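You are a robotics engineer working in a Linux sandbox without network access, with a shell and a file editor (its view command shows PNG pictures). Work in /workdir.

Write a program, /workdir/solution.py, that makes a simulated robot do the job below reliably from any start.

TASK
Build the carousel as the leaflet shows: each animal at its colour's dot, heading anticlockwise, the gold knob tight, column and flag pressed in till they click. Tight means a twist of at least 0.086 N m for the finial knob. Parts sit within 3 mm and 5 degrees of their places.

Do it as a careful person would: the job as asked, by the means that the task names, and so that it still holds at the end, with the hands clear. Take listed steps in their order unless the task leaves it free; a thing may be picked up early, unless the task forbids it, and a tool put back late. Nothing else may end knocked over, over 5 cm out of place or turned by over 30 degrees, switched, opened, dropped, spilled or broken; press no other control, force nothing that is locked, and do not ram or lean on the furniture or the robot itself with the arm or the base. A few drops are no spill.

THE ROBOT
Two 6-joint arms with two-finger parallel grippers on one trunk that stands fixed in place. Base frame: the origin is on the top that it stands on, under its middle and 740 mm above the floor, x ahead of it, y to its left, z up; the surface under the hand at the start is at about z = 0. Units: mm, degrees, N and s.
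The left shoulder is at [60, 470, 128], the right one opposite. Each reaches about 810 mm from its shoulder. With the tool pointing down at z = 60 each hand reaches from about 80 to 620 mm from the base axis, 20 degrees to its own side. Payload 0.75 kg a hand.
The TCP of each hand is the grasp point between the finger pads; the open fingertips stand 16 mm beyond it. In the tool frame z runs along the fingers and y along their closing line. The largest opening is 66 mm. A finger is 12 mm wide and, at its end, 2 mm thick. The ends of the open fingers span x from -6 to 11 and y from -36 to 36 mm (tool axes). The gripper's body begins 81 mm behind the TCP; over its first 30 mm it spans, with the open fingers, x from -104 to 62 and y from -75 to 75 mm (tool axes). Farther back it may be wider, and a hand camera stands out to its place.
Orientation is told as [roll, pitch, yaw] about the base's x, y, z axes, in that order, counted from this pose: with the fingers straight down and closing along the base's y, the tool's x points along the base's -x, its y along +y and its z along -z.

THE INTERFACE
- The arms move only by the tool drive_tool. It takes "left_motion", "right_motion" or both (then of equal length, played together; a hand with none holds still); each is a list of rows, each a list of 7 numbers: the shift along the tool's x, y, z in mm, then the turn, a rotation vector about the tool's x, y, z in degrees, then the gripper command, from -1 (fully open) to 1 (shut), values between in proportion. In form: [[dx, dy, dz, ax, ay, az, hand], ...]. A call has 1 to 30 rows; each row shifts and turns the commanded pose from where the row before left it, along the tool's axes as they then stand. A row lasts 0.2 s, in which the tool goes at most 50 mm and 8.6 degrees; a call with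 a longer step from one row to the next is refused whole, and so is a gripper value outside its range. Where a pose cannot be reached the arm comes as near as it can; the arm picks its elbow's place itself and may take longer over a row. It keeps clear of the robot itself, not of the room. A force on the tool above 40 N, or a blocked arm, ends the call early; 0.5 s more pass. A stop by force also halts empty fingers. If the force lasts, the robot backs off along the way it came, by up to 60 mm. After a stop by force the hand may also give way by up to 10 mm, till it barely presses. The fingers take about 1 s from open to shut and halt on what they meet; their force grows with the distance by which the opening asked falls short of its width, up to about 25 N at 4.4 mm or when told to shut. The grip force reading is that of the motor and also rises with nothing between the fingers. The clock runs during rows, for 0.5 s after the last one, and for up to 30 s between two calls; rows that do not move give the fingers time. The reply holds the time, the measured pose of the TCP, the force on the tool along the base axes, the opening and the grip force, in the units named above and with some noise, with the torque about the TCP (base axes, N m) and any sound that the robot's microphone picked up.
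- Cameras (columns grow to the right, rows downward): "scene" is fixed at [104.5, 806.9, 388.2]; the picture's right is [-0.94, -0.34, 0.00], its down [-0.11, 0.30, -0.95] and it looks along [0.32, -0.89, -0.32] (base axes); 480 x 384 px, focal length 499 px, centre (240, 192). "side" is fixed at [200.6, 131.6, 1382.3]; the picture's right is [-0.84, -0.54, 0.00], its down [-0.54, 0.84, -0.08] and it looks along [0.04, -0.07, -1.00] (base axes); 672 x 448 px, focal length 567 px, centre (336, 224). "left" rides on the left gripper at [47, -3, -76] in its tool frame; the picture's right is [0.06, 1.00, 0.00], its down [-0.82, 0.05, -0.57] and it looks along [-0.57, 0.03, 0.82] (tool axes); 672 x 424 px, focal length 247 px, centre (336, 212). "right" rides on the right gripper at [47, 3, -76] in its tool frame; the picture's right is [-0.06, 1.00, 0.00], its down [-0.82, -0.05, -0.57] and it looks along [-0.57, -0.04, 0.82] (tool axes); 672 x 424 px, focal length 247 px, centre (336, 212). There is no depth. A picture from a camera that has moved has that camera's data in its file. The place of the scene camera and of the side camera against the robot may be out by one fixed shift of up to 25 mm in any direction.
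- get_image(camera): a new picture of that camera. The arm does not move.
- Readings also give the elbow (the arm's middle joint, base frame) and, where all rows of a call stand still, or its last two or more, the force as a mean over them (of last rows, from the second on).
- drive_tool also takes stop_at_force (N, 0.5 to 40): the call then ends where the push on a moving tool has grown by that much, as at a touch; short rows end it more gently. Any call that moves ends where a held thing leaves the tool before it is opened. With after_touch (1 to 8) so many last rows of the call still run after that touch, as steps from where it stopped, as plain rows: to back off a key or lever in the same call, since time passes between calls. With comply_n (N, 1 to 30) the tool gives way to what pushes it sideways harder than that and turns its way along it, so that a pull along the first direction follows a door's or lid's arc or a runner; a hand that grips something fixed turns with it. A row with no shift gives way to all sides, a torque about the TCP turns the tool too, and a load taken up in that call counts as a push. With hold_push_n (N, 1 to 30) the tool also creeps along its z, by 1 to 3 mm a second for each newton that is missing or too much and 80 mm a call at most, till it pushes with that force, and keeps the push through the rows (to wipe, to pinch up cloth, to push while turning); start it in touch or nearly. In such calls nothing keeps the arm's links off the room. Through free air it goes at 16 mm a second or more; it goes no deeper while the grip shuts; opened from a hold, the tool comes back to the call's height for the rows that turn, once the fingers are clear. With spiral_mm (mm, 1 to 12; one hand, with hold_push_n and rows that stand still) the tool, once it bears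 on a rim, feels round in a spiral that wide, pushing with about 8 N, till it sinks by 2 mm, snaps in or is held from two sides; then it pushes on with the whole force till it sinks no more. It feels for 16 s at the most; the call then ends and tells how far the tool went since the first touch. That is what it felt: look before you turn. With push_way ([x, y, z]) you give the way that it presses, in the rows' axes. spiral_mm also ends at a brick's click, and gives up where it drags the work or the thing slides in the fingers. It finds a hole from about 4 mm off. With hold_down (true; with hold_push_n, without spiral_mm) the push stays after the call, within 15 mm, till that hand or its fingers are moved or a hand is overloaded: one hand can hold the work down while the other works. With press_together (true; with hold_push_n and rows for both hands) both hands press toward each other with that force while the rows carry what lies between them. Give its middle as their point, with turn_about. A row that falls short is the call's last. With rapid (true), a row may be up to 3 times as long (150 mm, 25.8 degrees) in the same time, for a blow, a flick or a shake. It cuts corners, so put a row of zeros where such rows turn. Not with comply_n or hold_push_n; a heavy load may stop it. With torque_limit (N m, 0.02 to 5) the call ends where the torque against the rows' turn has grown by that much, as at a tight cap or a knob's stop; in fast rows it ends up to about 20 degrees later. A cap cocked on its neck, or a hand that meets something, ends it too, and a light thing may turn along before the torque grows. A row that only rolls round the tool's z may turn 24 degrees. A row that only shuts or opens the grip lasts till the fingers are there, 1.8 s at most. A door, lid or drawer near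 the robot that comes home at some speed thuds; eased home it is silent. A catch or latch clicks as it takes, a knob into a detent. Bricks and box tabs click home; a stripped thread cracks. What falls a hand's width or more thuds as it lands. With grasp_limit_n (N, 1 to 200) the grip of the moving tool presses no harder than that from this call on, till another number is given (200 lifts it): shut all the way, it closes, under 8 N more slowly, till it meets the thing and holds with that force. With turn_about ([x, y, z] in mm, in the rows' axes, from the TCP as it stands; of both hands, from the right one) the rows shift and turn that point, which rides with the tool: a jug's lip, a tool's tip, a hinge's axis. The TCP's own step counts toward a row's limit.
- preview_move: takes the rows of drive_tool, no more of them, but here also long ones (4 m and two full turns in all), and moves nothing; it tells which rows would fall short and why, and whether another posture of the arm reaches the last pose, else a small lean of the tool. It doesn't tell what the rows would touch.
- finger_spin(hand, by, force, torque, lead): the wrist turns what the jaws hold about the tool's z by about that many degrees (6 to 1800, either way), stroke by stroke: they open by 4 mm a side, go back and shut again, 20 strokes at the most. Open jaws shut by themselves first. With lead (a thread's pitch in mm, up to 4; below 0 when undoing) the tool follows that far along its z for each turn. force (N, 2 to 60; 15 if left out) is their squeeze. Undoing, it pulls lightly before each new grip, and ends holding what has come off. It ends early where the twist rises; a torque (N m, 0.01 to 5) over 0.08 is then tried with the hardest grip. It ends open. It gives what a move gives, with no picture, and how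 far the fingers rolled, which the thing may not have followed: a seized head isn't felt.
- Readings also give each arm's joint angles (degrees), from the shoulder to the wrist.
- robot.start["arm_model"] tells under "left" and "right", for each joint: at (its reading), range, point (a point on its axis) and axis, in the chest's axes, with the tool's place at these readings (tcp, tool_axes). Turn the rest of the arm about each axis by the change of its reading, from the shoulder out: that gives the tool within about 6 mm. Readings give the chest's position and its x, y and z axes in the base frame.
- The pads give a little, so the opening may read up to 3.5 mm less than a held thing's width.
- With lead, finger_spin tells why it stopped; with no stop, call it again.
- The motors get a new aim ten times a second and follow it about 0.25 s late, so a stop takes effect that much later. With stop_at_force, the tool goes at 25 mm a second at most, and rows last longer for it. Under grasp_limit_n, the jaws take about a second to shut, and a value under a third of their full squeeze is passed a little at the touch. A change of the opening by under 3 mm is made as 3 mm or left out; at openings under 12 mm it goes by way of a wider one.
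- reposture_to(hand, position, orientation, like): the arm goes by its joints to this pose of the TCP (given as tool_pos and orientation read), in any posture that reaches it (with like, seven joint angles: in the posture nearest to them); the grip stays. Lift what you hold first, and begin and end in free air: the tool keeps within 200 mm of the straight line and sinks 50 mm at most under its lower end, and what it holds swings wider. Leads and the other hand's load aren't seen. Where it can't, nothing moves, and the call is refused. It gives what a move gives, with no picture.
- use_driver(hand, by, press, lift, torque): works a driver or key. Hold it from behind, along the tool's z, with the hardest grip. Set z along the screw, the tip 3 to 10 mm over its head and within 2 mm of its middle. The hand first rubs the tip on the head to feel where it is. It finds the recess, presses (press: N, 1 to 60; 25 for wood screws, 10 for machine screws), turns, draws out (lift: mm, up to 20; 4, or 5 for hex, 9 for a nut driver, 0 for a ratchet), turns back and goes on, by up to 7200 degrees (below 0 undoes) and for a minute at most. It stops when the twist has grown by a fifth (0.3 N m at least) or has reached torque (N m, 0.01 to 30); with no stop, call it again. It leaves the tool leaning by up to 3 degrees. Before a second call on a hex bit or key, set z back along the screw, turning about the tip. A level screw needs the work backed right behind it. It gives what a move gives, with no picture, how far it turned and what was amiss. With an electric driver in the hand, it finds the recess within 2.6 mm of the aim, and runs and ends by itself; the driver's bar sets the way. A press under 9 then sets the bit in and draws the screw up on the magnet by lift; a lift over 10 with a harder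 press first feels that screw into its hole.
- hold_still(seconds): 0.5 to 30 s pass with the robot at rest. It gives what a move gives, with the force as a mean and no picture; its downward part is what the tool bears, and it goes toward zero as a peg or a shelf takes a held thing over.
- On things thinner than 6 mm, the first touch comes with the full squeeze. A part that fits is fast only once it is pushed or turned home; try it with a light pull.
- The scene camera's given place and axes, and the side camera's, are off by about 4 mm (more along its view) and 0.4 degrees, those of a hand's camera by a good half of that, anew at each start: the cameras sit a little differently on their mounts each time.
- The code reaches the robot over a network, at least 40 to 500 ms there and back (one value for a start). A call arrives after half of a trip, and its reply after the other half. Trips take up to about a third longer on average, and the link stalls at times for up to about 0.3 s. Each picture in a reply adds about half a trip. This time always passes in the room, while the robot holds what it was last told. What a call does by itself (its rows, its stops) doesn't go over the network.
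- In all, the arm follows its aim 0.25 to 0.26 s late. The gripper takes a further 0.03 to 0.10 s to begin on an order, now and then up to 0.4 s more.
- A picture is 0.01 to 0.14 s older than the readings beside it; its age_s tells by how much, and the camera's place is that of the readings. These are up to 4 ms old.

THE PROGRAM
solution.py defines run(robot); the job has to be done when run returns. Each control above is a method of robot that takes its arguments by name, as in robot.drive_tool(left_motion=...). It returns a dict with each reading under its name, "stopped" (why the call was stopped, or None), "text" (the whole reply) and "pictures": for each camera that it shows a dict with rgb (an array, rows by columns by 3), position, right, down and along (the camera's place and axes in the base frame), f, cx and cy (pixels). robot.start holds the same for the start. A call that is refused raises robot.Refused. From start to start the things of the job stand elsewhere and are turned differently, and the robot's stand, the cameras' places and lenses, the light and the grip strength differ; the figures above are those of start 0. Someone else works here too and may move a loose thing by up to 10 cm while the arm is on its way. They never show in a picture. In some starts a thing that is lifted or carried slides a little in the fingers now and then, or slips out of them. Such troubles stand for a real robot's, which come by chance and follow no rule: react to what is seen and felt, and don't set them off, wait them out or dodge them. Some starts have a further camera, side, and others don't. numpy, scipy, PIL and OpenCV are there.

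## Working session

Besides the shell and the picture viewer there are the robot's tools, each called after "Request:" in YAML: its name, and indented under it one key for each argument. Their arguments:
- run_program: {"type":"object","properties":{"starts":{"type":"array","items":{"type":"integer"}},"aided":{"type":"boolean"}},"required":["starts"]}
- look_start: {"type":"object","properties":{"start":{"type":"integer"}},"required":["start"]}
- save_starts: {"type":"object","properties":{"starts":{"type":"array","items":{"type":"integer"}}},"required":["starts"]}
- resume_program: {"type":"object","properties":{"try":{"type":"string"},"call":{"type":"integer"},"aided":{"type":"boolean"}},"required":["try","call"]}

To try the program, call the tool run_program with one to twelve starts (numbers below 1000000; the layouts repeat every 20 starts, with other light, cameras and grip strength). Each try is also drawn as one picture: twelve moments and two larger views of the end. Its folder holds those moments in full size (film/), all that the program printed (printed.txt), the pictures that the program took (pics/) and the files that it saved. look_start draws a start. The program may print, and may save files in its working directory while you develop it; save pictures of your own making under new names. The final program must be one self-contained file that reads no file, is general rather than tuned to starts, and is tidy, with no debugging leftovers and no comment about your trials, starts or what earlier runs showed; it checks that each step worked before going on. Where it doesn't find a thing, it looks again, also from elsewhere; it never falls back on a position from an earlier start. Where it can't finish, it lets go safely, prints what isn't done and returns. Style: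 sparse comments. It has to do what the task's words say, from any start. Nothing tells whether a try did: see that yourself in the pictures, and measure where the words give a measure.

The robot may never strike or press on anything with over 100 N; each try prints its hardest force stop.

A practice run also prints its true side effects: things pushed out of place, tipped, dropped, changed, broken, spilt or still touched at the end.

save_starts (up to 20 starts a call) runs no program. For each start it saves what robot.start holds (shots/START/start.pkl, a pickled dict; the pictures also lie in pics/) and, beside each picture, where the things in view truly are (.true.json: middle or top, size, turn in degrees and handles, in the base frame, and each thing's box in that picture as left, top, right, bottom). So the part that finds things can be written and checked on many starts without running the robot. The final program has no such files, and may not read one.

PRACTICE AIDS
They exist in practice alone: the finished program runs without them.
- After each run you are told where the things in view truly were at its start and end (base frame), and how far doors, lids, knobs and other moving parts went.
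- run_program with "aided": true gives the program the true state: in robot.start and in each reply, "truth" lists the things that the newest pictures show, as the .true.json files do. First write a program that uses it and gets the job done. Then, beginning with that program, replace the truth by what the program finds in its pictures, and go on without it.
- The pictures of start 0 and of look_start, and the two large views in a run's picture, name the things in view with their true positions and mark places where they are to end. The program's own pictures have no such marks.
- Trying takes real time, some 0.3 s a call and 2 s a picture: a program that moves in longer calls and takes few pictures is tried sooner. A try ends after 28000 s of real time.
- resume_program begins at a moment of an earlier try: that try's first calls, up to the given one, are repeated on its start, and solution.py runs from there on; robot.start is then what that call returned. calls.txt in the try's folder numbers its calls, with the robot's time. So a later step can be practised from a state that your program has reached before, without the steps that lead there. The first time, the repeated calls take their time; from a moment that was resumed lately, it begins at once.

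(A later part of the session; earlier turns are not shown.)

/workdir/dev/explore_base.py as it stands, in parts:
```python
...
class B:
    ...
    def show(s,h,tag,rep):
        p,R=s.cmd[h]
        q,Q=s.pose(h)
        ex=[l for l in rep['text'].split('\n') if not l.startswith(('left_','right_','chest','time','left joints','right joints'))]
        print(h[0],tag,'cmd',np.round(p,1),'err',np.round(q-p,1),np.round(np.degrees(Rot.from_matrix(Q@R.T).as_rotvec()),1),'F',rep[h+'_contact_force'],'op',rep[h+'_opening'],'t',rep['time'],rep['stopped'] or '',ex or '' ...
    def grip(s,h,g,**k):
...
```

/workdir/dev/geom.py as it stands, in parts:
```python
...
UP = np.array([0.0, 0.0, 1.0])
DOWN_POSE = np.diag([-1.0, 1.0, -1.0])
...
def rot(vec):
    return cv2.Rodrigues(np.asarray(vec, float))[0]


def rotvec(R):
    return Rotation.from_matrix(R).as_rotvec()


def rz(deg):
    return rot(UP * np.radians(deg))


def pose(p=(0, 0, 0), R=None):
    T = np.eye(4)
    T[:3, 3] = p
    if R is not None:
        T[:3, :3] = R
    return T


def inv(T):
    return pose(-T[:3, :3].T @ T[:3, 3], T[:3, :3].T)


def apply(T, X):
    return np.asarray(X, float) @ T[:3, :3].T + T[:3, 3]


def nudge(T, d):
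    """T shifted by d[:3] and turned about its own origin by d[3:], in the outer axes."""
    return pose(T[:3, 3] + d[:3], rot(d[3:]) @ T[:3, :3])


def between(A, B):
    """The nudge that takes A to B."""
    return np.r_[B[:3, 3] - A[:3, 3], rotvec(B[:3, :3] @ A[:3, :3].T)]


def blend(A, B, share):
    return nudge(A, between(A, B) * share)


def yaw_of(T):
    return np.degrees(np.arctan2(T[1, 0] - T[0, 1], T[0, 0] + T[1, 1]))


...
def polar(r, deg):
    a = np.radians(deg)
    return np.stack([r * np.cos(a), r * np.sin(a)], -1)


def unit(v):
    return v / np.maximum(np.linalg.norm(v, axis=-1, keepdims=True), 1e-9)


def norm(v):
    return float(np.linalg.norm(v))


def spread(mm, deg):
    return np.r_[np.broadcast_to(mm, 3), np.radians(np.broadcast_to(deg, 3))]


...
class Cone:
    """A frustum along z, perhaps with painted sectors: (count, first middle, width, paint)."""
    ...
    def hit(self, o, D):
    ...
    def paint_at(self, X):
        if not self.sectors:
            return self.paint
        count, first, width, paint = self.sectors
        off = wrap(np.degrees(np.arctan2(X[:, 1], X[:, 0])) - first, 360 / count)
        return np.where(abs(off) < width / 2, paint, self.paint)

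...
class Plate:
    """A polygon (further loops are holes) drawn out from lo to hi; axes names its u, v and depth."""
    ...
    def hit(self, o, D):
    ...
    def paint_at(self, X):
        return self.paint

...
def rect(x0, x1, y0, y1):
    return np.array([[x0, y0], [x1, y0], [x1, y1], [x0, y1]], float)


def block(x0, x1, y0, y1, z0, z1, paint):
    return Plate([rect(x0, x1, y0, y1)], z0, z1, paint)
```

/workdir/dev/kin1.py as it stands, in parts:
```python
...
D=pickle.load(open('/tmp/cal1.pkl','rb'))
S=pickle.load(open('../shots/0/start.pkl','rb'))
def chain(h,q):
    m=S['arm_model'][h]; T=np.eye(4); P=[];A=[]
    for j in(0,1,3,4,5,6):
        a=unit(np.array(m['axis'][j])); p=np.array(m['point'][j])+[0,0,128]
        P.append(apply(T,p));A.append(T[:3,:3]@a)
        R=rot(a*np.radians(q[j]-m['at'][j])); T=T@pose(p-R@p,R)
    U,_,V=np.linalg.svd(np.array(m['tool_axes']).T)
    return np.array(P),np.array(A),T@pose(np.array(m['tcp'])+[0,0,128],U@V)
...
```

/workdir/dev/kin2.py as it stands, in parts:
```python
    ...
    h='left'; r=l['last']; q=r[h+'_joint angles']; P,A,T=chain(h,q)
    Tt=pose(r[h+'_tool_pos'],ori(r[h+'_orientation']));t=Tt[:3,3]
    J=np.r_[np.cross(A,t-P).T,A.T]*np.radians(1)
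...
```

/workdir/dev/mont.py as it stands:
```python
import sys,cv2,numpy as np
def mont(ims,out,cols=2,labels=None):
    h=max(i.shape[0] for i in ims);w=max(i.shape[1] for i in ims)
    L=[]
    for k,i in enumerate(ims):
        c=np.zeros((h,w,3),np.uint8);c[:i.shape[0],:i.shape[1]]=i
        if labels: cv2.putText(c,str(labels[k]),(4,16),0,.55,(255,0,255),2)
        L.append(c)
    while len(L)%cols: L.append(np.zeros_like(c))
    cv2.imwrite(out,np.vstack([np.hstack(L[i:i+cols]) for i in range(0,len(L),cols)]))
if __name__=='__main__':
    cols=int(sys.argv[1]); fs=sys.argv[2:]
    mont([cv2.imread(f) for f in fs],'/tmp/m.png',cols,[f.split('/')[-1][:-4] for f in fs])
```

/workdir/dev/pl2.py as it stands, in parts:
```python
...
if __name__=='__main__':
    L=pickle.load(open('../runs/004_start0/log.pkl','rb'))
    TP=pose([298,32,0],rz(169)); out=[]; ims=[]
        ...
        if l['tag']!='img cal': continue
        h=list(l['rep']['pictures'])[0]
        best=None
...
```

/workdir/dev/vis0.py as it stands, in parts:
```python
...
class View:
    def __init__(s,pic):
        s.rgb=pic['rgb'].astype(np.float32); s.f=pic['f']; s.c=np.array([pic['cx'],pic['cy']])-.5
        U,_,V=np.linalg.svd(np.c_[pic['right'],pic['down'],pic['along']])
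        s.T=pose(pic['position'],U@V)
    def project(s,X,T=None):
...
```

```bash
cd /workdir/dev; cat > kin.py <<'E'
from geom import *


# ---------------------------------------------------------------- arms

class Chain:
    """An arm's geometry. Joints: azimuth, shoulder, elbow, forearm roll, wrist pitch, wrist roll (radians)."""
    LOW = np.radians([-170, -85, 14, -150, 15, -166])
    HIGH = np.radians([170, 78, 140, 150, 121, 166])

    def __init__(self, model, chest):
        point = np.array(model['point'], float) + chest
        self.shoulder = point[1]
        self.upper = norm(point[3] - point[1])
        self.fore = norm(point[5] - point[3])
        self.hand = norm(np.array(model['tcp']) + chest - point[5])

    def joints(self, T):
        """The joint angles for a tool pose; beyond reach the elbow's angle comes out as zero."""
        d = T[:3, 3] - self.hand * T[:3, 2] - self.shoulder
        far = min(norm(d), self.upper + self.fore)
        azimuth = np.arctan2(d[1], d[0])
        elbow = np.arccos(np.clip((far ** 2 - self.upper ** 2 - self.fore ** 2) / (2 * self.upper * self.fore), -1, 1))
        shoulder = np.arctan2(norm(d[:2]), d[2]) - np.arctan2(self.fore * np.sin(elbow),
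                                                              self.upper + self.fore * np.cos(elbow))
        W = (rot(UP * azimuth) @ rot([0, shoulder + elbow, 0])).T @ T[:3, :3]
        return np.array([azimuth, shoulder, elbow, np.arctan2(W[1, 2], W[0, 2]),
                         np.arccos(np.clip(W[2, 2], -1, 1)), np.arctan2(W[2, 1], -W[2, 0])])

    def frames(self, q):
        """A point on each joint's axis, the axes and the tool's pose."""
        R, p, points, axes = np.eye(3), self.shoulder, [], []
        for angle, k, length in zip(q, (2, 1, 1, 2, 1, 2), (0, self.upper, self.fore, 0, 0, self.hand)):
            points.append(p)
            axes.append(R[:, k])
            R = R @ rot(np.eye(3)[k] * angle)
            p = p + length * R[:, 2]
        return np.array(points), np.array(axes), pose(p, R)

    def tool(self, q):
        return self.frames(q)[2]

    def room(self, q):
        """Degrees left to the nearest joint limit."""
        return np.degrees(min((q - self.LOW).min(), (self.HIGH - q).min()))
E
cat > world.py <<'E'
from kit import *


# ---------------------------------------------------------------- estimate

def skew(v):
    return np.array([[0, -v[2], v[1]], [v[2], 0, -v[0]], [-v[1], v[0], 0]])


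def twists_at(p, R):
    """Twists, taken at the base's origin, of shifts along and turns about the axes R at p."""
    return np.block([[R, skew(p) @ R], [np.zeros((3, 3)), R]])


class Belief:
    """One Gaussian over the errors of the arms, the cameras and the things' poses."""

    def __init__(self):
        self.P = np.zeros((0, 0))
        self.nodes = []

    def add(self, node, sigma):
        n = len(self.P)
        node.cols = slice(n, n + len(sigma))
        self.P = np.pad(self.P, (0, len(sigma)))
        self.nodes.append(node)
        self.reset(node, sigma)

    def reset(self, node, sigma):
        self.P[node.cols] = 0
        self.P[:, node.cols] = 0
        self.loosen(node, sigma)

    def loosen(self, node, sigma):
        self.P[node.cols, node.cols] += np.diag(np.square(sigma))

    def step(self, dx):
        for node in self.nodes:
            node.shift(dx[node.cols])

    def slope(self, thing, other):
        """How the thing, seen from the other, is nudged by each unknown."""
        J = np.zeros((6, len(self.P)))
        thing.add_twists(J, 1)
        if other:
            other.add_twists(J, -1)
        J[:3] -= skew(thing.T[:3, 3]) @ J[3:]
        return J

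    def doubt(self, thing, other=None):
        G = self.slope(thing, other)
        return G @ self.P @ G.T

    def update(self, thing, other, T, info):
        """Takes in that the thing is at T as seen from the other, with that information matrix."""
        start = other.T
        seen, total = inv(start) @ T, np.zeros(len(self.P))
        for _ in range(3):
            turn = np.kron(np.eye(2), other.T[:3, :3] @ start[:3, :3].T)
            G, L = self.slope(thing, other), turn @ info @ turn.T
            K = self.P @ G.T @ np.linalg.solve(np.eye(6) + L @ G @ self.P @ G.T, L)
            dx = K @ (between(thing.T, other.T @ seen) + G @ total) - total
            self.step(dx)
            total += dx
        self.P -= K @ G @ self.P
        self.P = (self.P + self.P.T) / 2


class Node:
    """A frame with an uncertain pose in its parent's frame."""

    def __init__(self, belief, sigma, local=None, parent=None):
        self.belief, self.parent = belief, parent
        self.local = np.eye(4) if local is None else local
        belief.add(self, sigma)

    @property
    def T(self):
        return self.parent.T @ self.local if self.parent else self.local

    def shift(self, d):
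        self.local = nudge(self.local, d)

    def add_twists(self, J, sign):
        if self.parent:
            self.parent.add_twists(J, sign)
        J[:, self.cols] += sign * twists_at(self.T[:3, 3], self.parent.T[:3, :3] if self.parent else np.eye(3))

    def put(self, T, sigma, parent=None):
        self.parent = parent
        self.local = inv(parent.T) @ T if parent else T
        self.belief.reset(self, sigma)


class Tool:
    """A hand's true pose: its reading, put right for joint offsets, sag and the arm's seat."""

    def __init__(self, belief, chain):
        self.chain, self.x = chain, np.zeros(14)
        self.read = self.known = None
        belief.add(self, np.r_[np.radians([2.5] * 6 + [1.0] * 5), 1.0, 1.0, 1.0])

    def model(self, read):
        q = self.chain.joints(read)
        points, axes, _ = self.chain.frames(q)
        lever = np.cross(axes, apply(read, [-10, 0, -120]) - points)[:, 2] / 1000
        gains = np.c_[np.eye(6), np.diag(lever)[:, 1:5], np.eye(6)[1] * np.sin(q[1]) * 0.3]
        bent = self.chain.frames(q + gains @ self.x[:11])
        T = pose(self.x[11:]) @ bent[2] @ inv(self.chain.tool(q)) @ read
        return T, np.c_[np.r_[np.cross(bent[0], bent[1]).T, bent[1].T] @ gains, np.eye(6)[:, :3]]

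    def reading_for(self, T):
        read = T
        for _ in range(3):
            read = read @ inv(self.model(read)[0]) @ T
        return read

    def set(self, read):
        self.read, self.known = read, None

    @property
    def T(self):
        self.known = self.known or self.model(self.read)
        return self.known[0]

    def shift(self, d):
        self.x, self.known = self.x + d, None

    def add_twists(self, J, sign):
        self.known = self.known or self.model(self.read)
        J[:, self.cols] += sign * self.known[1]


class Thing(Node):
    def __init__(self, belief, name, kind):
        super().__init__(belief, spread(1, 1))
        self.name, self.kind = name, kind
        self.pieces = kind.pieces
        self.found = False


# ---------------------------------------------------------------- pictures

def picture_pose(picture):
    U, _, V = np.linalg.svd(np.c_[picture['right'], picture['down'], picture['along']])
    return pose(picture['position'], U @ V)


class View:
    def __init__(self, picture, node):
        self.rgb = np.asarray(picture['rgb'], np.float32)
        self.soft = cv2.GaussianBlur(np.log(self.rgb + 12), (0, 0), 1.2)
        self.f, self.centre = picture['f'], np.array([picture['cx'], picture['cy']]) - 0.5
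        self.corner = np.array(self.rgb.shape[1::-1]) - 1
        self.node = node

    def project(self, X):
        Y = apply(inv(self.node.T), X)
        return Y[..., :2] / np.maximum(Y[..., 2:], 1) * self.f + self.centre

    def shows(self, uv, border=4):
        return (uv > border).all(-1) & (uv < self.corner - border).all(-1)

    def rays(self, uv):
        return unit(np.c_[(uv - self.centre) / self.f, np.ones(len(uv))]) @ self.node.T[:3, :3].T

    def slopes(self, X, n, origin):
        """Pixels that the points move along n as their body is nudged about the origin."""
        C = self.node.T
        Y = apply(inv(C), X)
        g = np.c_[n, -(n * Y[:, :2]).sum(1) / Y[:, 2]] * (self.f / Y[:, 2:]) @ C[:3, :3].T
        return np.c_[g, np.cross(X - origin, g)]


def sample(image, uv):
    flat = uv.reshape(-1, uv.shape[-2], 2).astype(np.float32)
    out = cv2.remap(image, flat, None, cv2.INTER_LINEAR, borderMode=cv2.BORDER_REPLICATE)
    return out.reshape(uv.shape[:-1] + (3,))


def cast(bodies, eye, D):
    """Depth, paint and number of the body that each ray meets first."""
    depth, paint, who = np.full(len(D), np.inf), np.full(len(D), ANY), np.full(len(D), -1)
    for i, (pieces, T) in enumerate(bodies):
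        o, rays = apply(inv(T), eye), D @ T[:3, :3]
        for piece in pieces:
            m = piece.middle - o
            k = np.flatnonzero(m @ m - np.maximum(rays @ m, 0) ** 2 < piece.size ** 2)
            if len(k):
                t = piece.hit(o, rays[k])
                nearer = t < depth[k]
                k = k[nearer]
                depth[k], who[k] = t[nearer], i
                paint[k] = piece.paint_at(o + rays[k] * depth[k, None])
    return depth, paint, who


class Edges:
    """Points on those colour borders of a body that a view should show."""

    def __init__(self, view, pieces, T, others, side=1.5, gap=3.5):
        eye = view.node.T[:3, 3]
        o = apply(inv(T), eye)
        curves = [p.curves(o, max(1.0, gap * norm(p.middle - o) / view.f)) for p in pieces if p.paint not in VAGUE]
        X, way = np.vstack([c[0] for c in curves]), np.vstack([c[1] for c in curves])
        uv = view.project(apply(T, X))
        k = view.shows(uv)
        X, uv = X[k], uv[k]
        W = apply(T, X)
        n = unit(view.project(apply(T, X + 0.1 * way[k])) - uv)[:, ::-1] * [-1, 1]
        across = np.array([-side, side, 0, -side - 3, side + 3])
        rays = view.rays((uv[:, None] + across[:, None] * n[:, None]).reshape(-1, 2))
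        depth, paint, who = [a.reshape(-1, 5) for a in cast([(pieces, T)] + others, eye, rays)]
        nearer = np.linalg.norm(W - eye, axis=1)[:, None] - depth
        k = (who[:, :2] == 0).any(1) & (nearer[:, 2] < 2.5) & ~((who != 0) & (nearer > 4))[:, :2].any(1)
        k &= ~((paint == HAND) & (who != 0)).any(1)
        self.weights, size = contrast(paint[:, 0], paint[:, 1])
        k &= size > 0.12
        self.X, self.n, self.weights = X[k], n[k], self.weights[k] / size[k, None]

    def __len__(self):
        return len(self.X)

    def strength(self, view, uv, k, side):
        step = sample(view.soft, uv + side * self.n[k]) - sample(view.soft, uv - side * self.n[k])
        return (np.clip((step * self.weights[k]).sum(-1), -0.4, 0.7) * view.shows(uv)).mean(-1)

    def few(self, count):
        return np.linspace(0, len(self) - 1, min(count, len(self))).astype(int)

    def match(self, view, uv, span):
        """Offsets along the normals to the borders that the picture shows, and where there is one."""
        s = np.arange(-span - 3, span + 3.1, 0.5)
        line = uv[:, None] + s[:, None] * self.n[:, None]
        along = (self.n[:, ::-1] * [-1, 1])[:, None]
        C = sum(sample(view.rgb, line + j * along) for j in (-1, 0, 1)) / 3
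        level = (np.log(C + 12) * self.weights[:, None]).sum(-1)
        step, s = level[:, 9:-3] - level[:, 3:-9], s[6:-6]
        peak = np.pad((step[:, 1:-1] >= step[:, :-2]) & (step[:, 1:-1] > step[:, 2:]), ((0, 0), (1, 1)))
        score = (peak & (step > 0.25)) * np.minimum(step, 0.7) * np.exp(-0.5 * (s / (0.8 * span)) ** 2)
        j, rows = score.argmax(1), np.arange(len(uv))
        window = C[rows[:, None], j[:, None] + np.arange(2, 11)]
        window = window - window[:, :1]
        mix = (window * window[:, -1:]).sum(-1) / np.maximum((window[:, -1:] ** 2).sum(-1), 1)
        return s[j] + 2.25 - 0.5 * np.clip(mix, -0.1, 1.1).sum(1), score[rows, j] > 0


class Fit:
    """A body's pose in one view, found from a guess and its covariance."""
    FLOOR = np.diag(spread(0.12, 0.08) ** 2)

    def __init__(self, view, pieces, guess, doubt, others, rng, start=None):
        self.T, self.quality, self.count = guess if start is None else start, 0.0, 0
        edges = Edges(view, pieces, self.T, others)
        self.count = len(edges)
        if self.count < 12:
            return
        prior = np.linalg.inv(doubt)
        if start is None:
            self.grope(view, edges, doubt, rng)
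        for i, span in enumerate((6, 5, 4, 3, 2.5, 2, 2)):
            if i in (2, 5) and abs(between(drawn, self.T) / spread(0.5, 1)).max() > 1 or i == 0:
                edges, drawn = Edges(view, pieces, self.T, others), self.T
            self.count = len(edges)
            if self.count < 12:
                return
            W = apply(self.T, edges.X)
            offset, found = edges.match(view, view.project(W), span)
            J, d = view.slopes(W, edges.n, self.T[:3, 3]), np.zeros(6)
            for scale in (span / 2, span / 4, span / 4):
                w = found / (1 + ((offset - J @ d) / scale) ** 2) ** 2 / (0.3 ** 2 * (2 + self.count / 40))
                info, pull = J.T @ (w[:, None] * J), J.T @ (w * offset)
                d = np.linalg.solve(info + prior, pull + prior @ between(self.T, guess))
            origin, self.T = self.T, nudge(self.T, d)
        self.edges, self.good = edges, found & (abs(offset - J @ d) < 0.9)
        self.quality = self.good.mean()
        self.seen = nudge(origin, np.linalg.solve(info + 0.01 * prior, pull + 0.01 * prior @ d))
        self.info = np.linalg.solve(np.eye(6) + info @ self.FLOOR, info)
        away = between(guess, self.T)
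        self.surprise = np.sqrt(away @ prior @ away)

    def grope(self, view, edges, doubt, rng):
        """Tries random poses within the doubt, ever closer round the best so far."""
        k = edges.few(90)
        root, guess = np.linalg.cholesky(doubt), self.T
        arm = edges.X[k] @ guess[:3, :3].T
        blur = np.sqrt(np.mean((view.slopes(arm + guess[:3, 3], edges.n[k], guess[:3, 3]) @ root) ** 2) * 6)
        best, scale = np.zeros(6), 1.3
        while blur * scale > 1.5:
            z = best + scale * np.r_[np.zeros((1, 6)), rng.normal(size=(int(min(2500, 150 * blur * scale)), 6))]
            d = z @ root.T
            X = guess[:3, 3] + d[:, None, :3] + arm @ Rotation.from_rotvec(d[:, 3:]).as_matrix().transpose(0, 2, 1)
            score = edges.strength(view, view.project(X), k, np.clip(0.4 * blur * scale, 2, 3.5))
            best, scale = z[np.argmax(score - 0.003 * (z * z).sum(1))], scale * 0.45
        self.T = nudge(guess, root @ best)


def scan(view, pieces, rests, centre, reach, others, keep=4):
    """The likeliest poses on the table within reach of a centre, for the given ways to rest."""
    hits, tile = [], 72
    grid = np.array(list(itertools.product(np.arange(-tile / 2, tile / 2, 3.0), repeat=2)))
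    count = int(np.ceil(reach / tile - 0.5))
    for ij in itertools.product(range(-count, count + 1), repeat=2):
        middle = np.r_[centre[:2] + tile * np.array(ij), 0]
        if norm(ij) * tile > reach + tile / 2 or not view.shows(view.project(middle + 30 * UP), -30):
            continue
        shifts = np.c_[grid, np.zeros(len(grid))]
        for rest in rests:
            T = pose(middle) @ rest
            edges = Edges(view, pieces, T, others, side=2, gap=6)
            if len(edges) >= 10:
                k = edges.few(60)
                score = edges.strength(view, view.project(apply(T, edges.X[k]) + shifts[:, None]), k, 3)
                hits.append((score.max() * len(k) / (len(k) + 8), pose(shifts[score.argmax()]) @ T))
    best = []
    for _, T in sorted(hits, key=lambda hit: -hit[0]):
        if len(best) < keep and all(abs(between(T, B) / spread(10, 25)).max() > 1 for B in best):
            best.append(T)
    return best
E
cat > kit.py <<'E'
from kin import *


# ---------------------------------------------------------------- the kit

ANY, BLACK, HOLE, WOOD, RED, WHITE, YELLOW, GOLD, BLUE, GREEN, ORANGE, HAND, BAND = range(13)
VAGUE = (BAND,)
SHADES = np.log(12 + np.array([
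    (185, 165, 138), (35, 32, 30), (85, 55, 30), (220, 170, 105), (150, 30, 28), (205, 192, 172), (200, 150, 22),
    (165, 118, 38), (45, 82, 132), (95, 155, 108), (195, 88, 30), (30, 27, 24), (170, 90, 50)], float))


def contrast(a, b):
    """Weights on log RGB that tell paint b from paint a, mostly by hue, and the step to expect."""
    step = SHADES[b] - SHADES[a]
    grey = step.mean(-1, keepdims=True)
    dark = np.isin(a, (BLACK, HOLE, HAND)) | np.isin(b, (BLACK, HOLE, HAND))
    weights = unit(np.where(dark[:, None], grey + 0 * step, step - 0.85 * grey))
    vague = np.isin(a, VAGUE) | np.isin(b, VAGUE)
    return weights, np.where(vague, 0, (weights * step).sum(-1))


class Kind:
    def __init__(self, pieces, period):
        self.pieces, self.period = pieces, period


DECK = 40.0


def plinth_pieces():
    pieces = [Cone(90, 90, 0, DECK - 0.1, BAND), Cone(89.9, 89.9, DECK - 0.1, DECK, WOOD),
              block(-11.1, 11.1, -11.1, 11.1, DECK, DECK + 0.05, HOLE)]
    for k, paint in enumerate((ORANGE, GREEN, BLACK, BLUE)):
        pieces += [Cone(7.75, 7.75, DECK + 0.2, DECK + 0.4, paint, polar(76, 90 * k)),
                   Cone(5.1, 5.1, DECK, DECK + 0.05, HOLE, polar(75, 90 * k + 45)),
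                   Plate([rect(47.9, 62.1, -18.1, 18.1) @ rz(90 * k)[:2, :2].T], DECK, DECK + 0.05, HOLE)]
    return pieces


PLINTH = Kind(plinth_pieces(), 360)


def hand_pieces(op):
    P=[]
    for s in(1,-1):
        for z0,z1,x,th in((0,17,13,7),(-20,0,19,13),(-45,-20,27,20),(-72,-45,29,24)):
            y=sorted((s*(op/2-1),s*(op/2+th+1)))
            P.append(block(-x,x,y[0],y[1],z0,z1,HAND))
    return P
E
cat > off.py <<'E'
"offline helpers"
import pickle,time,sys
from world import *
from mont import mont
np.set_printoptions(suppress=True,linewidth=170,precision=2)
def read_pose(r,h): return pose(r[h+'_tool_pos'],Rotation.from_euler('xyz',r[h+'_orientation'],degrees=True).as_matrix()@DOWN_POSE)
class Off:
    def __init__(s,start):
        s.b=Belief(); s.tool={};s.cam={};s.M={}
        for h in('left','right'):
            s.tool[h]=Tool(s.b,Chain(start['arm_model'][h],np.array([0,0,128.]))); s.tool[h].set(read_pose(start,h))
            s.M[h]=inv(s.tool[h].read)@picture_pose(start['pictures'][h])
            s.cam[h]=Node(s.b,spread(2.5,.3),s.M[h].copy(),s.tool[h])
        s.shot=Node(s.b,spread(.2,.05)); s.rng=np.random.default_rng(0)
    def view(s,l):
        h=list(l['rep']['pictures'])[0]; p=l['rep']['pictures'][h]
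        s.tool[h].set(picture_pose(p)@inv(s.M[h])); s.shot.put(s.cam[h].T,spread(.2,.05),s.cam[h])
        v=View(p,s.shot); v.h=h; v.others=[(hand_pieces(l['last'][h+'_opening']),s.tool[h].T)]
        return v
    def see(s,v,t,others=[],upd=True):
        f=Fit(v,t.pieces,t.T,s.b.doubt(t,s.shot),v.others+others,s.rng)
        if f.quality>.5 and upd: s.b.update(t,s.shot,f.seen,f.info)
        return f
def draw(v,fs,k=2,gamma=1):
    im=cv2.resize((255*(v.rgb/255)**gamma).astype(np.uint8)[...,::-1],None,fx=k,fy=k,interpolation=cv2.INTER_CUBIC)
    for uv,ok in fs:
        for p,o in zip(uv,ok):
            cv2.circle(im,tuple(np.rint(((p+.5)*k-.5)*16).astype(int)),10,(0,255,0) if o else (255,0,255),-1,cv2.LINE_AA,4)
    return im
def calibrated():
    L=pickle.load(open('../runs/004_start0/log.pkl','rb')); S=pickle.load(open('../shots/0/start.pkl','rb'))
    o=Off(S); pl=Thing(o.b,'plinth',PLINTH); pl.put(pose([298,32,0],rz(169)),spread([.5,.5,.1],[.05,.05,.5]))
    o.log=[]
    for l in L:
        if l['tag']=='img cal':
            v=o.view(l); g=pl.T; t0=time.time(); C=o.shot.T; f=o.see(v,pl); d=between(g,f.T)
            o.log.append((v.h[0],f.count,round(f.quality,2),d[:3].round(2),np.degrees(d[3:]).round(2),round(f.surprise,1),round(time.time()-t0,2)))
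    return o,pl
if __name__=='__main__':
    o,pl=calibrated()
    for l in o.log[:12]+o.log[22:34]: print(*l)
    for h in o.tool: print(h,np.degrees(o.tool[h].x[:11]),o.tool[h].x[11:],between(o.M[h],o.cam[h].local)*[1,1,1,57,57,57],np.sqrt(np.diag(o.b.P)[o.cam[h].cols][:3]))
    print(pl.T[:3,3],yaw_of(pl.T)); pickle.dump((o,pl),open('/tmp/o0.pkl','wb'))
E
python3 off.py
```

```text
l 337 0.86 [ 1.43  8.19 -1.46] [0.18 0.19 2.76] 1.1 0.11
l 308 0.9 [-1.04 -0.2  -0.27] [-0.07  0.01  0.02] 1.1 0.02
l 333 0.92 [-1.98  0.35 -1.85] [ 0.24 -0.07 -0.2 ] 2.0 0.03
l 284 0.83 [ 0.35  1.18 -0.35] [ 0.02 -0.02 -0.04] 1.1 0.03
l 317 0.91 [ 0.11 -0.47  0.18] [-0.09  0.06  0.01] 0.9 0.02
l 293 0.82 [ 0.12 -0.19 -0.15] [-0.04  0.    0.  ] 0.7 0.02
l 305 0.9 [-0.11  0.03  0.15] [-0.01  0.02  0.01] 0.5 0.02
l 328 0.89 [ 0.08 -0.18 -0.01] [-0.02 -0.01 -0.02] 0.6 0.02
l 332 0.94 [ 0.04  0.1  -0.14] [ 0.01  0.02 -0.  ] 0.7 0.02
l 382 0.93 [ 0.02 -0.18 -0.06] [ 0.   -0.03 -0.  ] 0.7 0.02
l 273 0.9 [ 0.39 -0.12  0.28] [-0.03 -0.04 -0.02] 1.2 0.02
l 329 0.87 [ 0.    0.12 -0.14] [ 0.03 -0.01 -0.  ] 0.5 0.02
r 326 0.76 [-12.12   0.1    0.99] [0.39 2.34 0.66] 1.0 0.08
r 321 0.93 [ 1.31  1.86 -0.41] [ 0.49  0.19 -0.06] 1.1 0.04
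r 290 0.86 [ 0.67 -0.23  0.33] [0.04 0.04 0.  ] 1.0 0.02
r 307 0.88 [-0.26  0.22  0.41] [ 0.12 -0.02  0.02] 1.2 0.02
r 357 0.91 [-0.33 -0.08 -0.17] [0.   0.02 0.01] 1.0 0.02
r 329 0.88 [-0.1   0.06  0.05] [ 0.03  0.04 -0.  ] 0.5 0.02
r 339 0.81 [ 0.03 -0.18 -0.03] [-0.02  0.01  0.  ] 0.5 0.02
r 340 0.94 [-0.02 -0.17 -0.25] [-0.03  0.02  0.  ] 1.0 0.02
r 309 0.87 [ 0.04 -0.11 -0.1 ] [-0.02  0.01 -0.01] 0.4 0.02
r 289 0.9 [-0.18 -0.11 -0.22] [-0.    0.03 -0.01] 0.7 0.02
r 304 0.84 [-0.    0.02 -0.02] [-0.02 -0.01 -0.01] 0.3 0.02
r 293 0.86 [ 0.04 -0.   -0.04] [-0.01 -0.01  0.  ] 0.2 0.02
left [-0.15  0.19 -0.34  0.   -0.12  2.6   0.01 -0.18 -0.22 -0.24 -0.03] [-0.13 -0.23  0.01] [-0.18 -2.38 -2.48 -0.06 -0.35  0.07] [0.24 0.36 0.41]
right [ 0.73  0.55 -0.15 -2.34 -0.04  0.95  0.45  0.08  0.21  0.13 -0.4 ] [0.3  1.06 0.57] [ 0.23 -0.16  1.77  0.26 -0.14  0.01] [0.28 0.4  0.49]
[297.96  31.79  -0.01] 168.9249194896558
```

```bash
cd /workdir/dev
cat >> off.py <<'E'
def rectify(v,T,u0,u1,z0,z1,k=6,gamma=1,grid=10):
    "picture laid on the x-z plane of T"
    u,z=np.meshgrid(u0+(np.arange((u1-u0)*k)+.5)/k,z1-(np.arange((z1-z0)*k)+.5)/k)
    uv=v.project(apply(T,np.stack([u,0*u,z],-1))).astype('f')
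    im=cv2.remap(v.rgb,uv,None,cv2.INTER_CUBIC); im=(255*(np.clip(im,0,255)/255)**gamma).astype(np.uint8)[...,::-1].copy()
    if grid:
        for a in range(-200,200,grid):
            if u0<a<u1: im[::4,(a-u0)*k]=(255,0,255); cv2.putText(im,str(a),((a-u0)*k-8,10),0,.35,(255,0,0),1)
            if z0<a<z1: im[(z1-a)*k,::4]=(255,0,255); cv2.putText(im,str(a),(0,(z1-a)*k+4),0,.35,(255,0,0),1)
    return im
def facing(v,p):
    d=v.node.T[:3,3]-p
    return pose(p,rz(np.degrees(np.arctan2(d[1],d[0]))+90))
E
cat > g1.py <<'E'
from off import *
o,pl=calibrated()
L=[l for l in pickle.load(open('../runs/003_start0/log.pkl','rb')) if l['tag'] in('img anim','img tray')]
ims=[]
for i,p in((0,[249,250]),(1,[254,356]),(2,[319,355]),(2,[314,244])):
    v=o.view(L[i]); ims.append(rectify(v,pose([*p,4],rz(-92))@pose([0,-7,0]),-36,36,-4,76,5,gamma=.6 if len(ims)==3 else 1))
a=np.hstack(ims); ims=[]
for i,p,w in((2,[403,327],14),(3,[403,327],14),(4,[251,-185],24),(4,[223,-262],22),(5,[223,-262],22),(6,[224,-347],32)):
    v=o.view(L[i]); ims.append(rectify(v,facing(v,np.r_[p,4.]),-w,w,-8,160,5))
b=np.hstack(ims)
mont([a],'/tmp/m.png',1); mont([b],'/tmp/z.png',1)
E
python3 g1.py
```

```text
(no output)
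```

View /tmp/m.png

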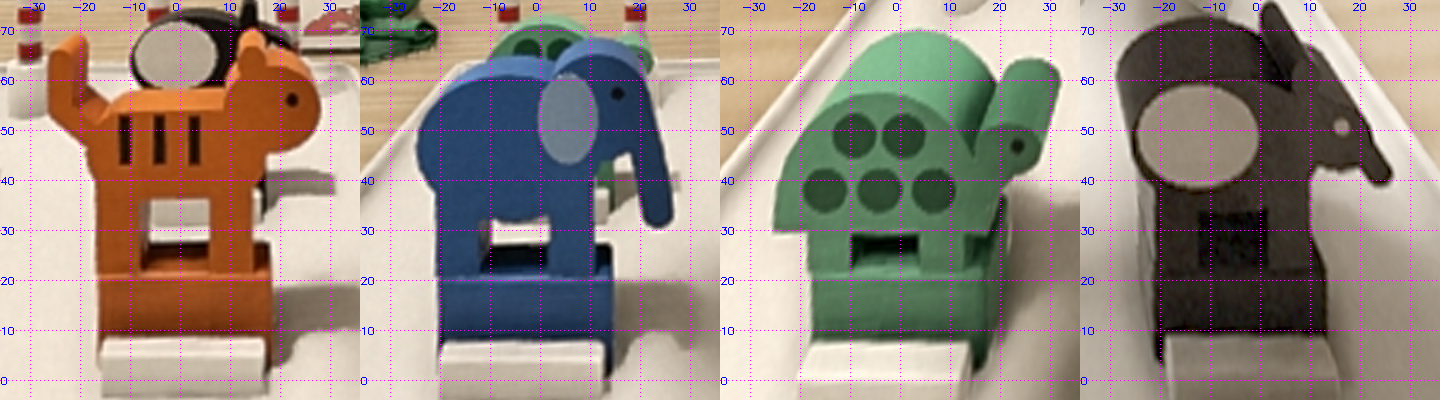

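View /tmp/z.png

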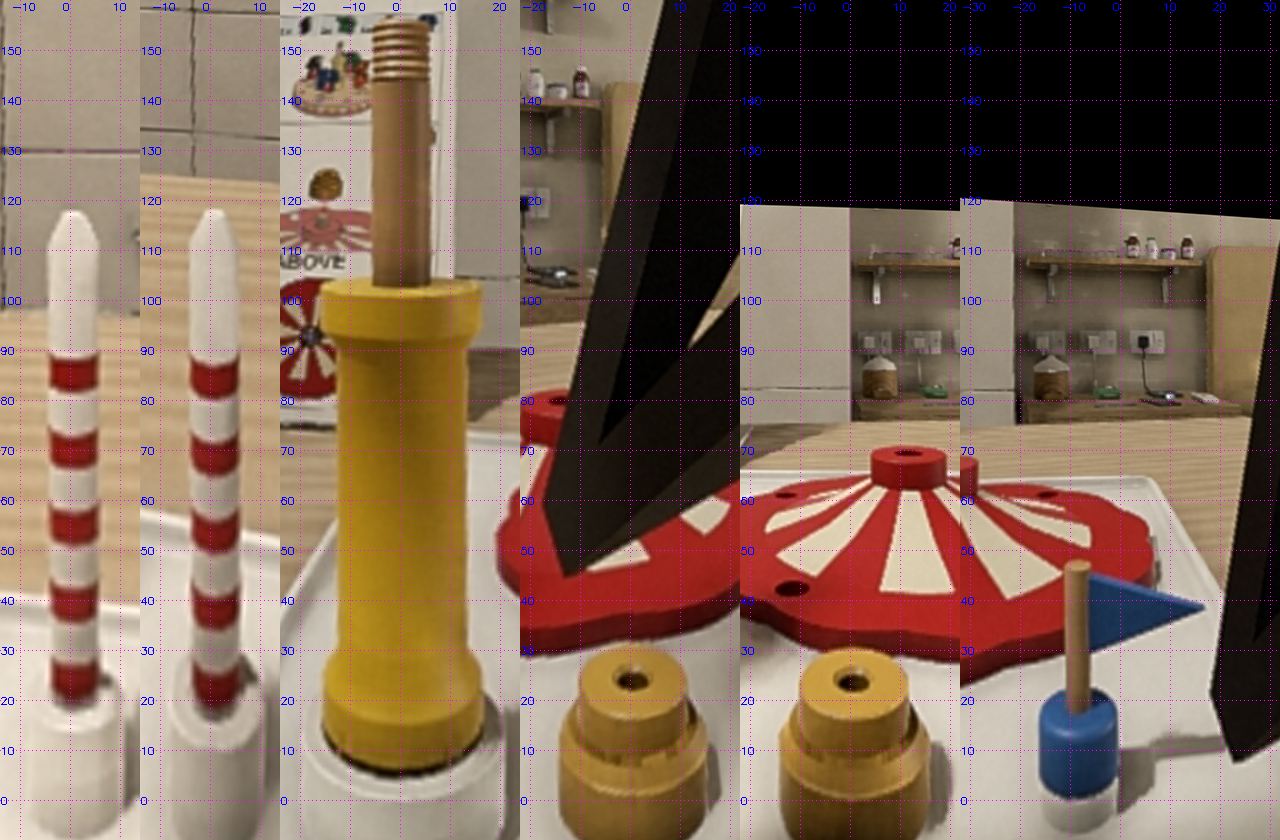

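```bash
cd /workdir; cat dev/geom.py > solution.py; tail -n +2 dev/kin.py >> solution.py; cat >> solution.py <<'E'
def read_pose(r,h): return pose(r[h+'_tool_pos'],Rotation.from_euler('xyz',r[h+'_orientation'],degrees=True).as_matrix()@DOWN_POSE)
def run(robot):
    np.set_printoptions(suppress=True,linewidth=170,precision=2)
    f=open('out.txt','w')
    h='left'; ch=Chain(robot.start['arm_model'][h],np.array([0,0,128.]))
    cmd=read_pose(robot.start,h)
    def drive(T,tail=0,step=30,**k):
        nonlocal cmd
        d=between(cmd,T); n=int(max(1,np.ceil(norm(d[:3])/step),np.ceil(norm(d[3:])/.12))); rows=[]; A=cmd
        for i in range(n):
            B=blend(cmd,T,(i+1)/n); D=inv(A)@B; A=B
            rows.append([*map(float,D[:3,3]),*map(float,np.degrees(rotvec(D[:3,:3]))),1.])
        cmd=T
        return robot.drive_tool(left_motion=rows+[[0.]*6+[1.]]*tail,**k)
    def show(tag,r):
        M=read_pose(r,h)
        print(tag,'lag',np.degrees(ch.joints(cmd)-ch.joints(M)),'err',between(cmd,M)[:3],'F',r[h+'_contact_force'],r['time'],file=f)
    T0=pose([160,160,200],rz(-40)@DOWN_POSE); q0=ch.joints(T0)
    show('go',drive(T0,3))
    db=np.radians([.3,1.1,.6,.3,.5,.3])*[1,1,-1,1,1,1]
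    for s in (4,4.5,5,5.5,4.5,3.5,3,2.5,2,1.5,2.5,3.5,4.5):
        show('s%.1f'%s,drive(ch.tool(q0+s*db)))
    show('wait',robot.hold_still(seconds=5))
    show('go',drive(pose([160,160,40],rz(-40)@DOWN_POSE),2))
    r=drive(pose([160,160,0],rz(-40)@DOWN_POSE),step=3,stop_at_force=6); show('touch',r); print(r['stopped'],r[h+'_tool_pos'],r['text'].split('\n')[17:-2],file=f)
    cmd=read_pose(r,h)
    show('still',drive(cmd,3))
    show('up',drive(pose([0,0,60])@cmd,3)); show('down',drive(pose([0,0,-55])@cmd,3))
    r=drive(cmd,12,hold_push_n=12); show('push',r); print(r['stopped'],r[h+'_tool_pos'],r['text'].split('\n')[17:-2],file=f)
    cmd=read_pose(r,h)
    show('still',drive(cmd,3))
    show('up',drive(pose([0,0,60])@cmd,3)); show('down',drive(pose([0,0,-55])@cmd,3))
    for i in range(8): show('press',drive(pose([0,0,-5])@cmd,2))
    show('up',drive(pose([0,0,100])@cmd,3))
    f.close()
E
```

```text
(no output)
```

Request:
run_program:
  starts: [0,25]
  aided: true

```text
start 0: the program ran to its end; ended at 58 s after 33 calls; force stops 2, the hardest at 44 N; side effects: none; picture: runs/005_start0/film.png
truly, at the start (base frame, mm): carousel plinth middle [298.0, 32.0, 20.0], turned 169.0 degrees; wooden elephant middle [254.0, 356.0, 37.0], turned -92.0 degrees; wooden tiger middle [249.0, 250.0, 37.0], turned -92.0 degrees; wooden turtle middle [319.0, 355.0, 33.0], turned -92.0 degrees; wooden tapir middle [314.0, 244.0, 36.0], turned -92.0 degrees; striped pole middle [405.0, 383.0, 63.0], turned 178.0 degrees; striped pole middle [403.0, 327.0, 63.0], turned 178.0 degrees; striped pole middle [400.0, 271.0, 63.0], turned 178.0 degrees; striped pole middle [398.0, 215.0, 63.0], turned 178.0 degrees; carousel canopy middle [354.0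, -298.0, 24.0], turned -177.0 degrees; centre column middle [251.0, -185.0, 82.0], turned -97.0 degrees; finial knob middle [223.0, -262.0, 16.0], turned 173.0 degrees; pennant flag middle [224.0, -347.0, 28.0], turned -97.0 degrees; carousel parts tray middle [332.0, 302.0, 13.0], turned -92.0 degrees; carousel parts tray middle [323.0, -274.0, 10.0], turned -97.0 degrees; carousel leaflet middle [595.0, 15.0, 133.0], turned -91.0 degrees
truly, at the end (base frame, mm): carousel plinth middle [298.0, 32.0, 20.0], turned 169.0 degrees; wooden elephant middle [254.0, 356.0, 37.0], turned -92.0 degrees; wooden tiger middle [249.0, 250.0, 37.0], turned -92.0 degrees; wooden turtle middle [319.0, 355.0, 33.0], turned -92.0 degrees; wooden tapir middle [314.0, 244.0, 36.0], turned -92.0 degrees; striped pole middle [405.0, 383.0, 63.0], turned 178.0 degrees; striped pole middle [403.0, 327.0, 63.0], turned 178.0 degrees; striped pole middle [400.0, 271.0, 63.0], turned 178.0 degrees; striped pole middle [398.0, 215.0, 63.0], turned 178.0 degrees; carousel canopy middle [354.0, -298.0, 24.0], turned -177.0 degrees; centre column middle [251.0, -185.0, 82.0], turned -97.0 degrees; finial knob middle [223.0, -262.0, 16.0], turned 173.0 degrees; pennant flag middle [224.0, -347.0, 28.0], turned -97.0 degrees; carousel parts tray middle [332.0, 302.0, 13.0], turned -92.0 degrees; carousel parts tray middle [323.0, -274.0, 10.0], turned -97.0 degrees; carousel leaflet middle [595.0, 15.0, 133.0], turned -91.0 degrees

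start 25: the program ran to its end; ended at 51 s after 33 calls; force stops 2, the hardest at 49 N; side effects: none; picture: runs/005_start25/film.png
truly, at the start (base frame, mm): carousel plinth middle [253.0, 78.0, 20.0], turned -15.0 degrees; wooden elephant middle [249.0, 404.0, 37.0], turned -89.0 degrees; wooden tiger middle [251.0, 299.0, 37.0], turned -89.0 degrees; wooden turtle middle [314.0, 408.0, 33.0], turned -89.0 degrees; wooden tapir middle [316.0, 296.0, 36.0], turned -89.0 degrees; striped pole middle [398.0, 441.0, 63.0], turned -179.0 degrees; striped pole middle [399.0, 385.0, 63.0], turned -179.0 degrees; striped pole middle [401.0, 329.0, 63.0], turned -179.0 degrees; striped pole middle [402.0, 273.0, 63.0], turned -179.0 degrees; carousel canopy middle [343.0, -229.0, 24.0], turned -170.0 degrees; centre column middle [227.0, -130.0, 82.0], turned -90.0 degrees; finial knob middle [209.0, -210.0, 16.0], turned -180.0 degrees; pennant flag middle [220.0, -294.0, 28.0], turned -90.0 degrees; carousel parts tray middle [309.0, -209.0, 10.0], turned -90.0 degrees; carousel leaflet middle [588.0, 105.0, 133.0], turned -91.0 degrees; carousel parts tray middle [330.0, 356.0, 13.0], turned -89.0 degrees
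truly, at the end (base frame, mm): carousel plinth middle [253.0, 78.0, 20.0], turned -15.0 degrees; wooden elephant middle [249.0, 404.0, 37.0], turned -89.0 degrees; wooden tiger middle [251.0, 299.0, 37.0], turned -89.0 degrees; wooden turtle middle [314.0, 408.0, 33.0], turned -89.0 degrees; wooden tapir middle [316.0, 296.0, 36.0], turned -89.0 degrees; striped pole middle [398.0, 441.0, 63.0], turned -179.0 degrees; striped pole middle [399.0, 385.0, 63.0], turned -179.0 degrees; striped pole middle [401.0, 329.0, 63.0], turned -179.0 degrees; striped pole middle [402.0, 273.0, 63.0], turned -179.0 degrees; carousel canopy middle [343.0, -229.0, 24.0], turned -170.0 degrees; centre column middle [227.0, -130.0, 82.0], turned -90.0 degrees; finial knob middle [209.0, -210.0, 16.0], turned -180.0 degrees; pennant flag middle [220.0, -294.0, 28.0], turned -90.0 degrees; carousel parts tray middle [309.0, -209.0, 10.0], turned -90.0 degrees; carousel parts tray middle [330.0, 356.0, 13.0], turned -89.0 degrees; carousel leaflet middle [588.0, 105.0, 133.0], turned -91.0 degrees
```

```bash
cd /workdir; cat runs/005_start0/out.txt | cut -c1-400; echo; cat runs/006_start25/out.txt | cut -c1-120 | head -18
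```

```text
go lag [ 0.39 -0.98  0.87 -0.35 -0.46  0.52] err [ 0.  -3.3 -1.1] F [1.8, -5.0, 1.9] 2.5
s4.0 lag [ 0.66  0.78 -0.27 -0.2   0.04  0.95] err [-3.54  0.67  3.17] F [-1.5, 4.8, -3.3] 3.6
s4.5 lag [ 0.29  0.81 -0.5  -0.19 -0.03  0.67] err [-1.97  2.51  2.32] F [-1.5, 4.6, -2.9] 4.8
s5.0 lag [ 0.33  0.95 -0.62 -0.36  0.18  0.43] err [-1.6   2.54  2.49] F [-1.7, 4.3, -2.7] 6.1
s5.5 lag [ 0.28  0.82 -0.7  -0.22  0.3   0.47] err [-1.74  2.25  1.37] F [-1.7, 4.4, -3.8] 7.3
s4.5 lag [ 0.13 -0.39  0.09 -0.51 -0.28  0.21] err [ 0.93  0.51 -1.68] F [1.1, -3.4, 0.7] 8.3
s3.5 lag [ 0.06 -0.88  0.32 -0.49 -0.37  0.04] err [ 1.6  -0.49 -3.38] F [2.1, -5.4, 1.7] 9.5
s3.0 lag [-0.06 -0.77  0.17 -0.28 -0.27 -0.09] err [ 1.43 -0.16 -3.51] F [2.1, -5.0, 1.8] 10.7
s2.5 lag [ 0.14 -0.79  0.14 -0.47 -0.05  0.13] err [ 1.16 -0.95 -3.84] F [1.2, -5.5, 1.9] 11.8
s2.0 lag [ 0.1  -0.68  0.05 -0.39  0.03  0.08] err [ 1.09 -0.75 -3.65] F [1.4, -5.5, 1.5] 12.9
s1.5 lag [ 0.14 -0.85  0.22 -0.44 -0.06  0.02] err [ 1.22 -1.37 -3.75] F [2.8, -6.3, 0.8] 14.1
s2.5 lag [ 0.23  0.28 -0.42 -0.23  0.4   0.22] err [-0.74  0.45 -0.54] F [0.2, 0.7, -1.1] 15.2
s3.5 lag [ 0.41  1.03 -0.89 -0.29  0.55  0.42] err [-2.2   2.31  1.42] F [-2.1, 3.7, -3.1] 16.4
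s4.5 lag [ 0.37  0.74 -0.69 -0.31  0.42  0.48] err [-1.77  1.71  0.82] F [-2.2, 5.2, -2.5] 17.6
wait lag [ 0.3   0.62 -0.39 -0.36  0.32  0.51] err [-0.87  0.91  1.62] F [-1.5, 3.6, -1.5] 23.5
go lag [ 0.16  0.94  0.45 -0.81 -0.39  0.84] err [ 2.2 -2.5  7.3] F [0.9, -1.1, 3.5] 25.8
touch lag [ 0.2   2.49  0.89 -0.76 -2.32  0.81] err [ 1.8 -3.  17.6] F [0.2, 0.1, 3.9] 29.1
stopped in row 12 (left hand): the force on the tool changed by as much as was asked; the commanded pose now lies on the row's line, as far along as the tool got [161.8, 157.0, 17.6] ["left joints allow a turn about the tool's z of: [200.0, -140.0]", 'chest position: [0.1, 0.1, 127.9]']
still lag [0. 0. 0. 0. 0. 0.] err [0. 0. 0.] F [0.1, 0.0, -0.3] 30.9
up lag [ 0.29 -1.29 -0.18 -0.16  0.19  0.28] err [-1.6  1.2 -8.2] F [-0.3, 0.0, -4.0] 32.9
down lag [ 0.57  0.43  0.62  0.01 -0.34  0.46] err [-2.  -4.7  5. ] F [1.3, -1.4, 2.8] 35.0
push lag [ 0.59 -0.79 -0.13 -0.02  2.    0.5 ] err [-1.9 -5.4 -4.9] F [-0.6, 3.4, 15.1] 38.5
None [159.9, 151.6, 17.7] ['right_joint angles: [53.4, 24.9, 0.0, 55.3, 0.0, 100.7, 53.3]', 'right_elbow: [167.0, -325.1, 374.9]', "left joints allow a turn about the tool's z of: [210.0, -140.0]"]
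still lag [0. 0. 0. 0. 0. 0.] err [0. 0. 0.] F [0.1, 3.1, 13.3] 40.2
up lag [-0.06 -2.44 -0.44 -0.17  0.52  0.26] err [ -0.2   3.5 -16.1] F [-1.4, 0.9, -4.2] 42.1
down lag [ 0.21 -0.41  0.5  -0.01 -0.45  0.32] err [-0.8 -1.4 -0.4] F [0.7, -1.5, 3.0] 44.0
press lag [ 0.28 -0.35  0.54 -0.09 -0.47  0.44] err [-0.9 -1.8  0.1] F [-2.4, -1.1, 15.9] 45.5
press lag [ 0.25  0.47  0.62 -0.   -1.09  0.34] err [-0.9 -1.8  5.1] F [-2.0, 3.9, 25.7] 47.1
press lag [ 0.35  1.38  0.59  0.16 -1.42  0.21] err [-1.7 -2.6 10.2] F [0.3, -1.1, 0.1] 48.5
press lag [ 0.4   2.1   0.79  0.09 -2.26  0.3 ] err [-1.8 -2.7 15.1] F [-0.3, 3.1, 15.9] 50.0
press lag [ 0.4   2.91  0.9   0.15 -3.04  0.25] err [-1.9 -2.6 20.1] F [-3.0, 6.5, 24.9] 51.5
press lag [ 0.36  3.72  1.04  0.2  -3.85  0.16] err [-1.8 -2.6 25.2] F [0.4, -0.7, 4.9] 52.9
press lag [ 0.43  4.5   1.19  0.14 -4.7   0.27] err [-2.  -2.7 30.2] F [-0.4, 4.6, 17.3] 54.3
press lag [ 0.45  5.45  1.1   0.16 -5.19  0.15] err [-2.1 -2.7 35.2] F [-2.5, 11.2, 27.7] 55.8
up lag [ 0.33  1.86  1.3  -0.06 -3.45  0.43] err [-2.5  2.5 16.6] F [0.6, -0.2, -3.7] 58.1
cat: runs/006_start25/out.txt: No such file or directory
```

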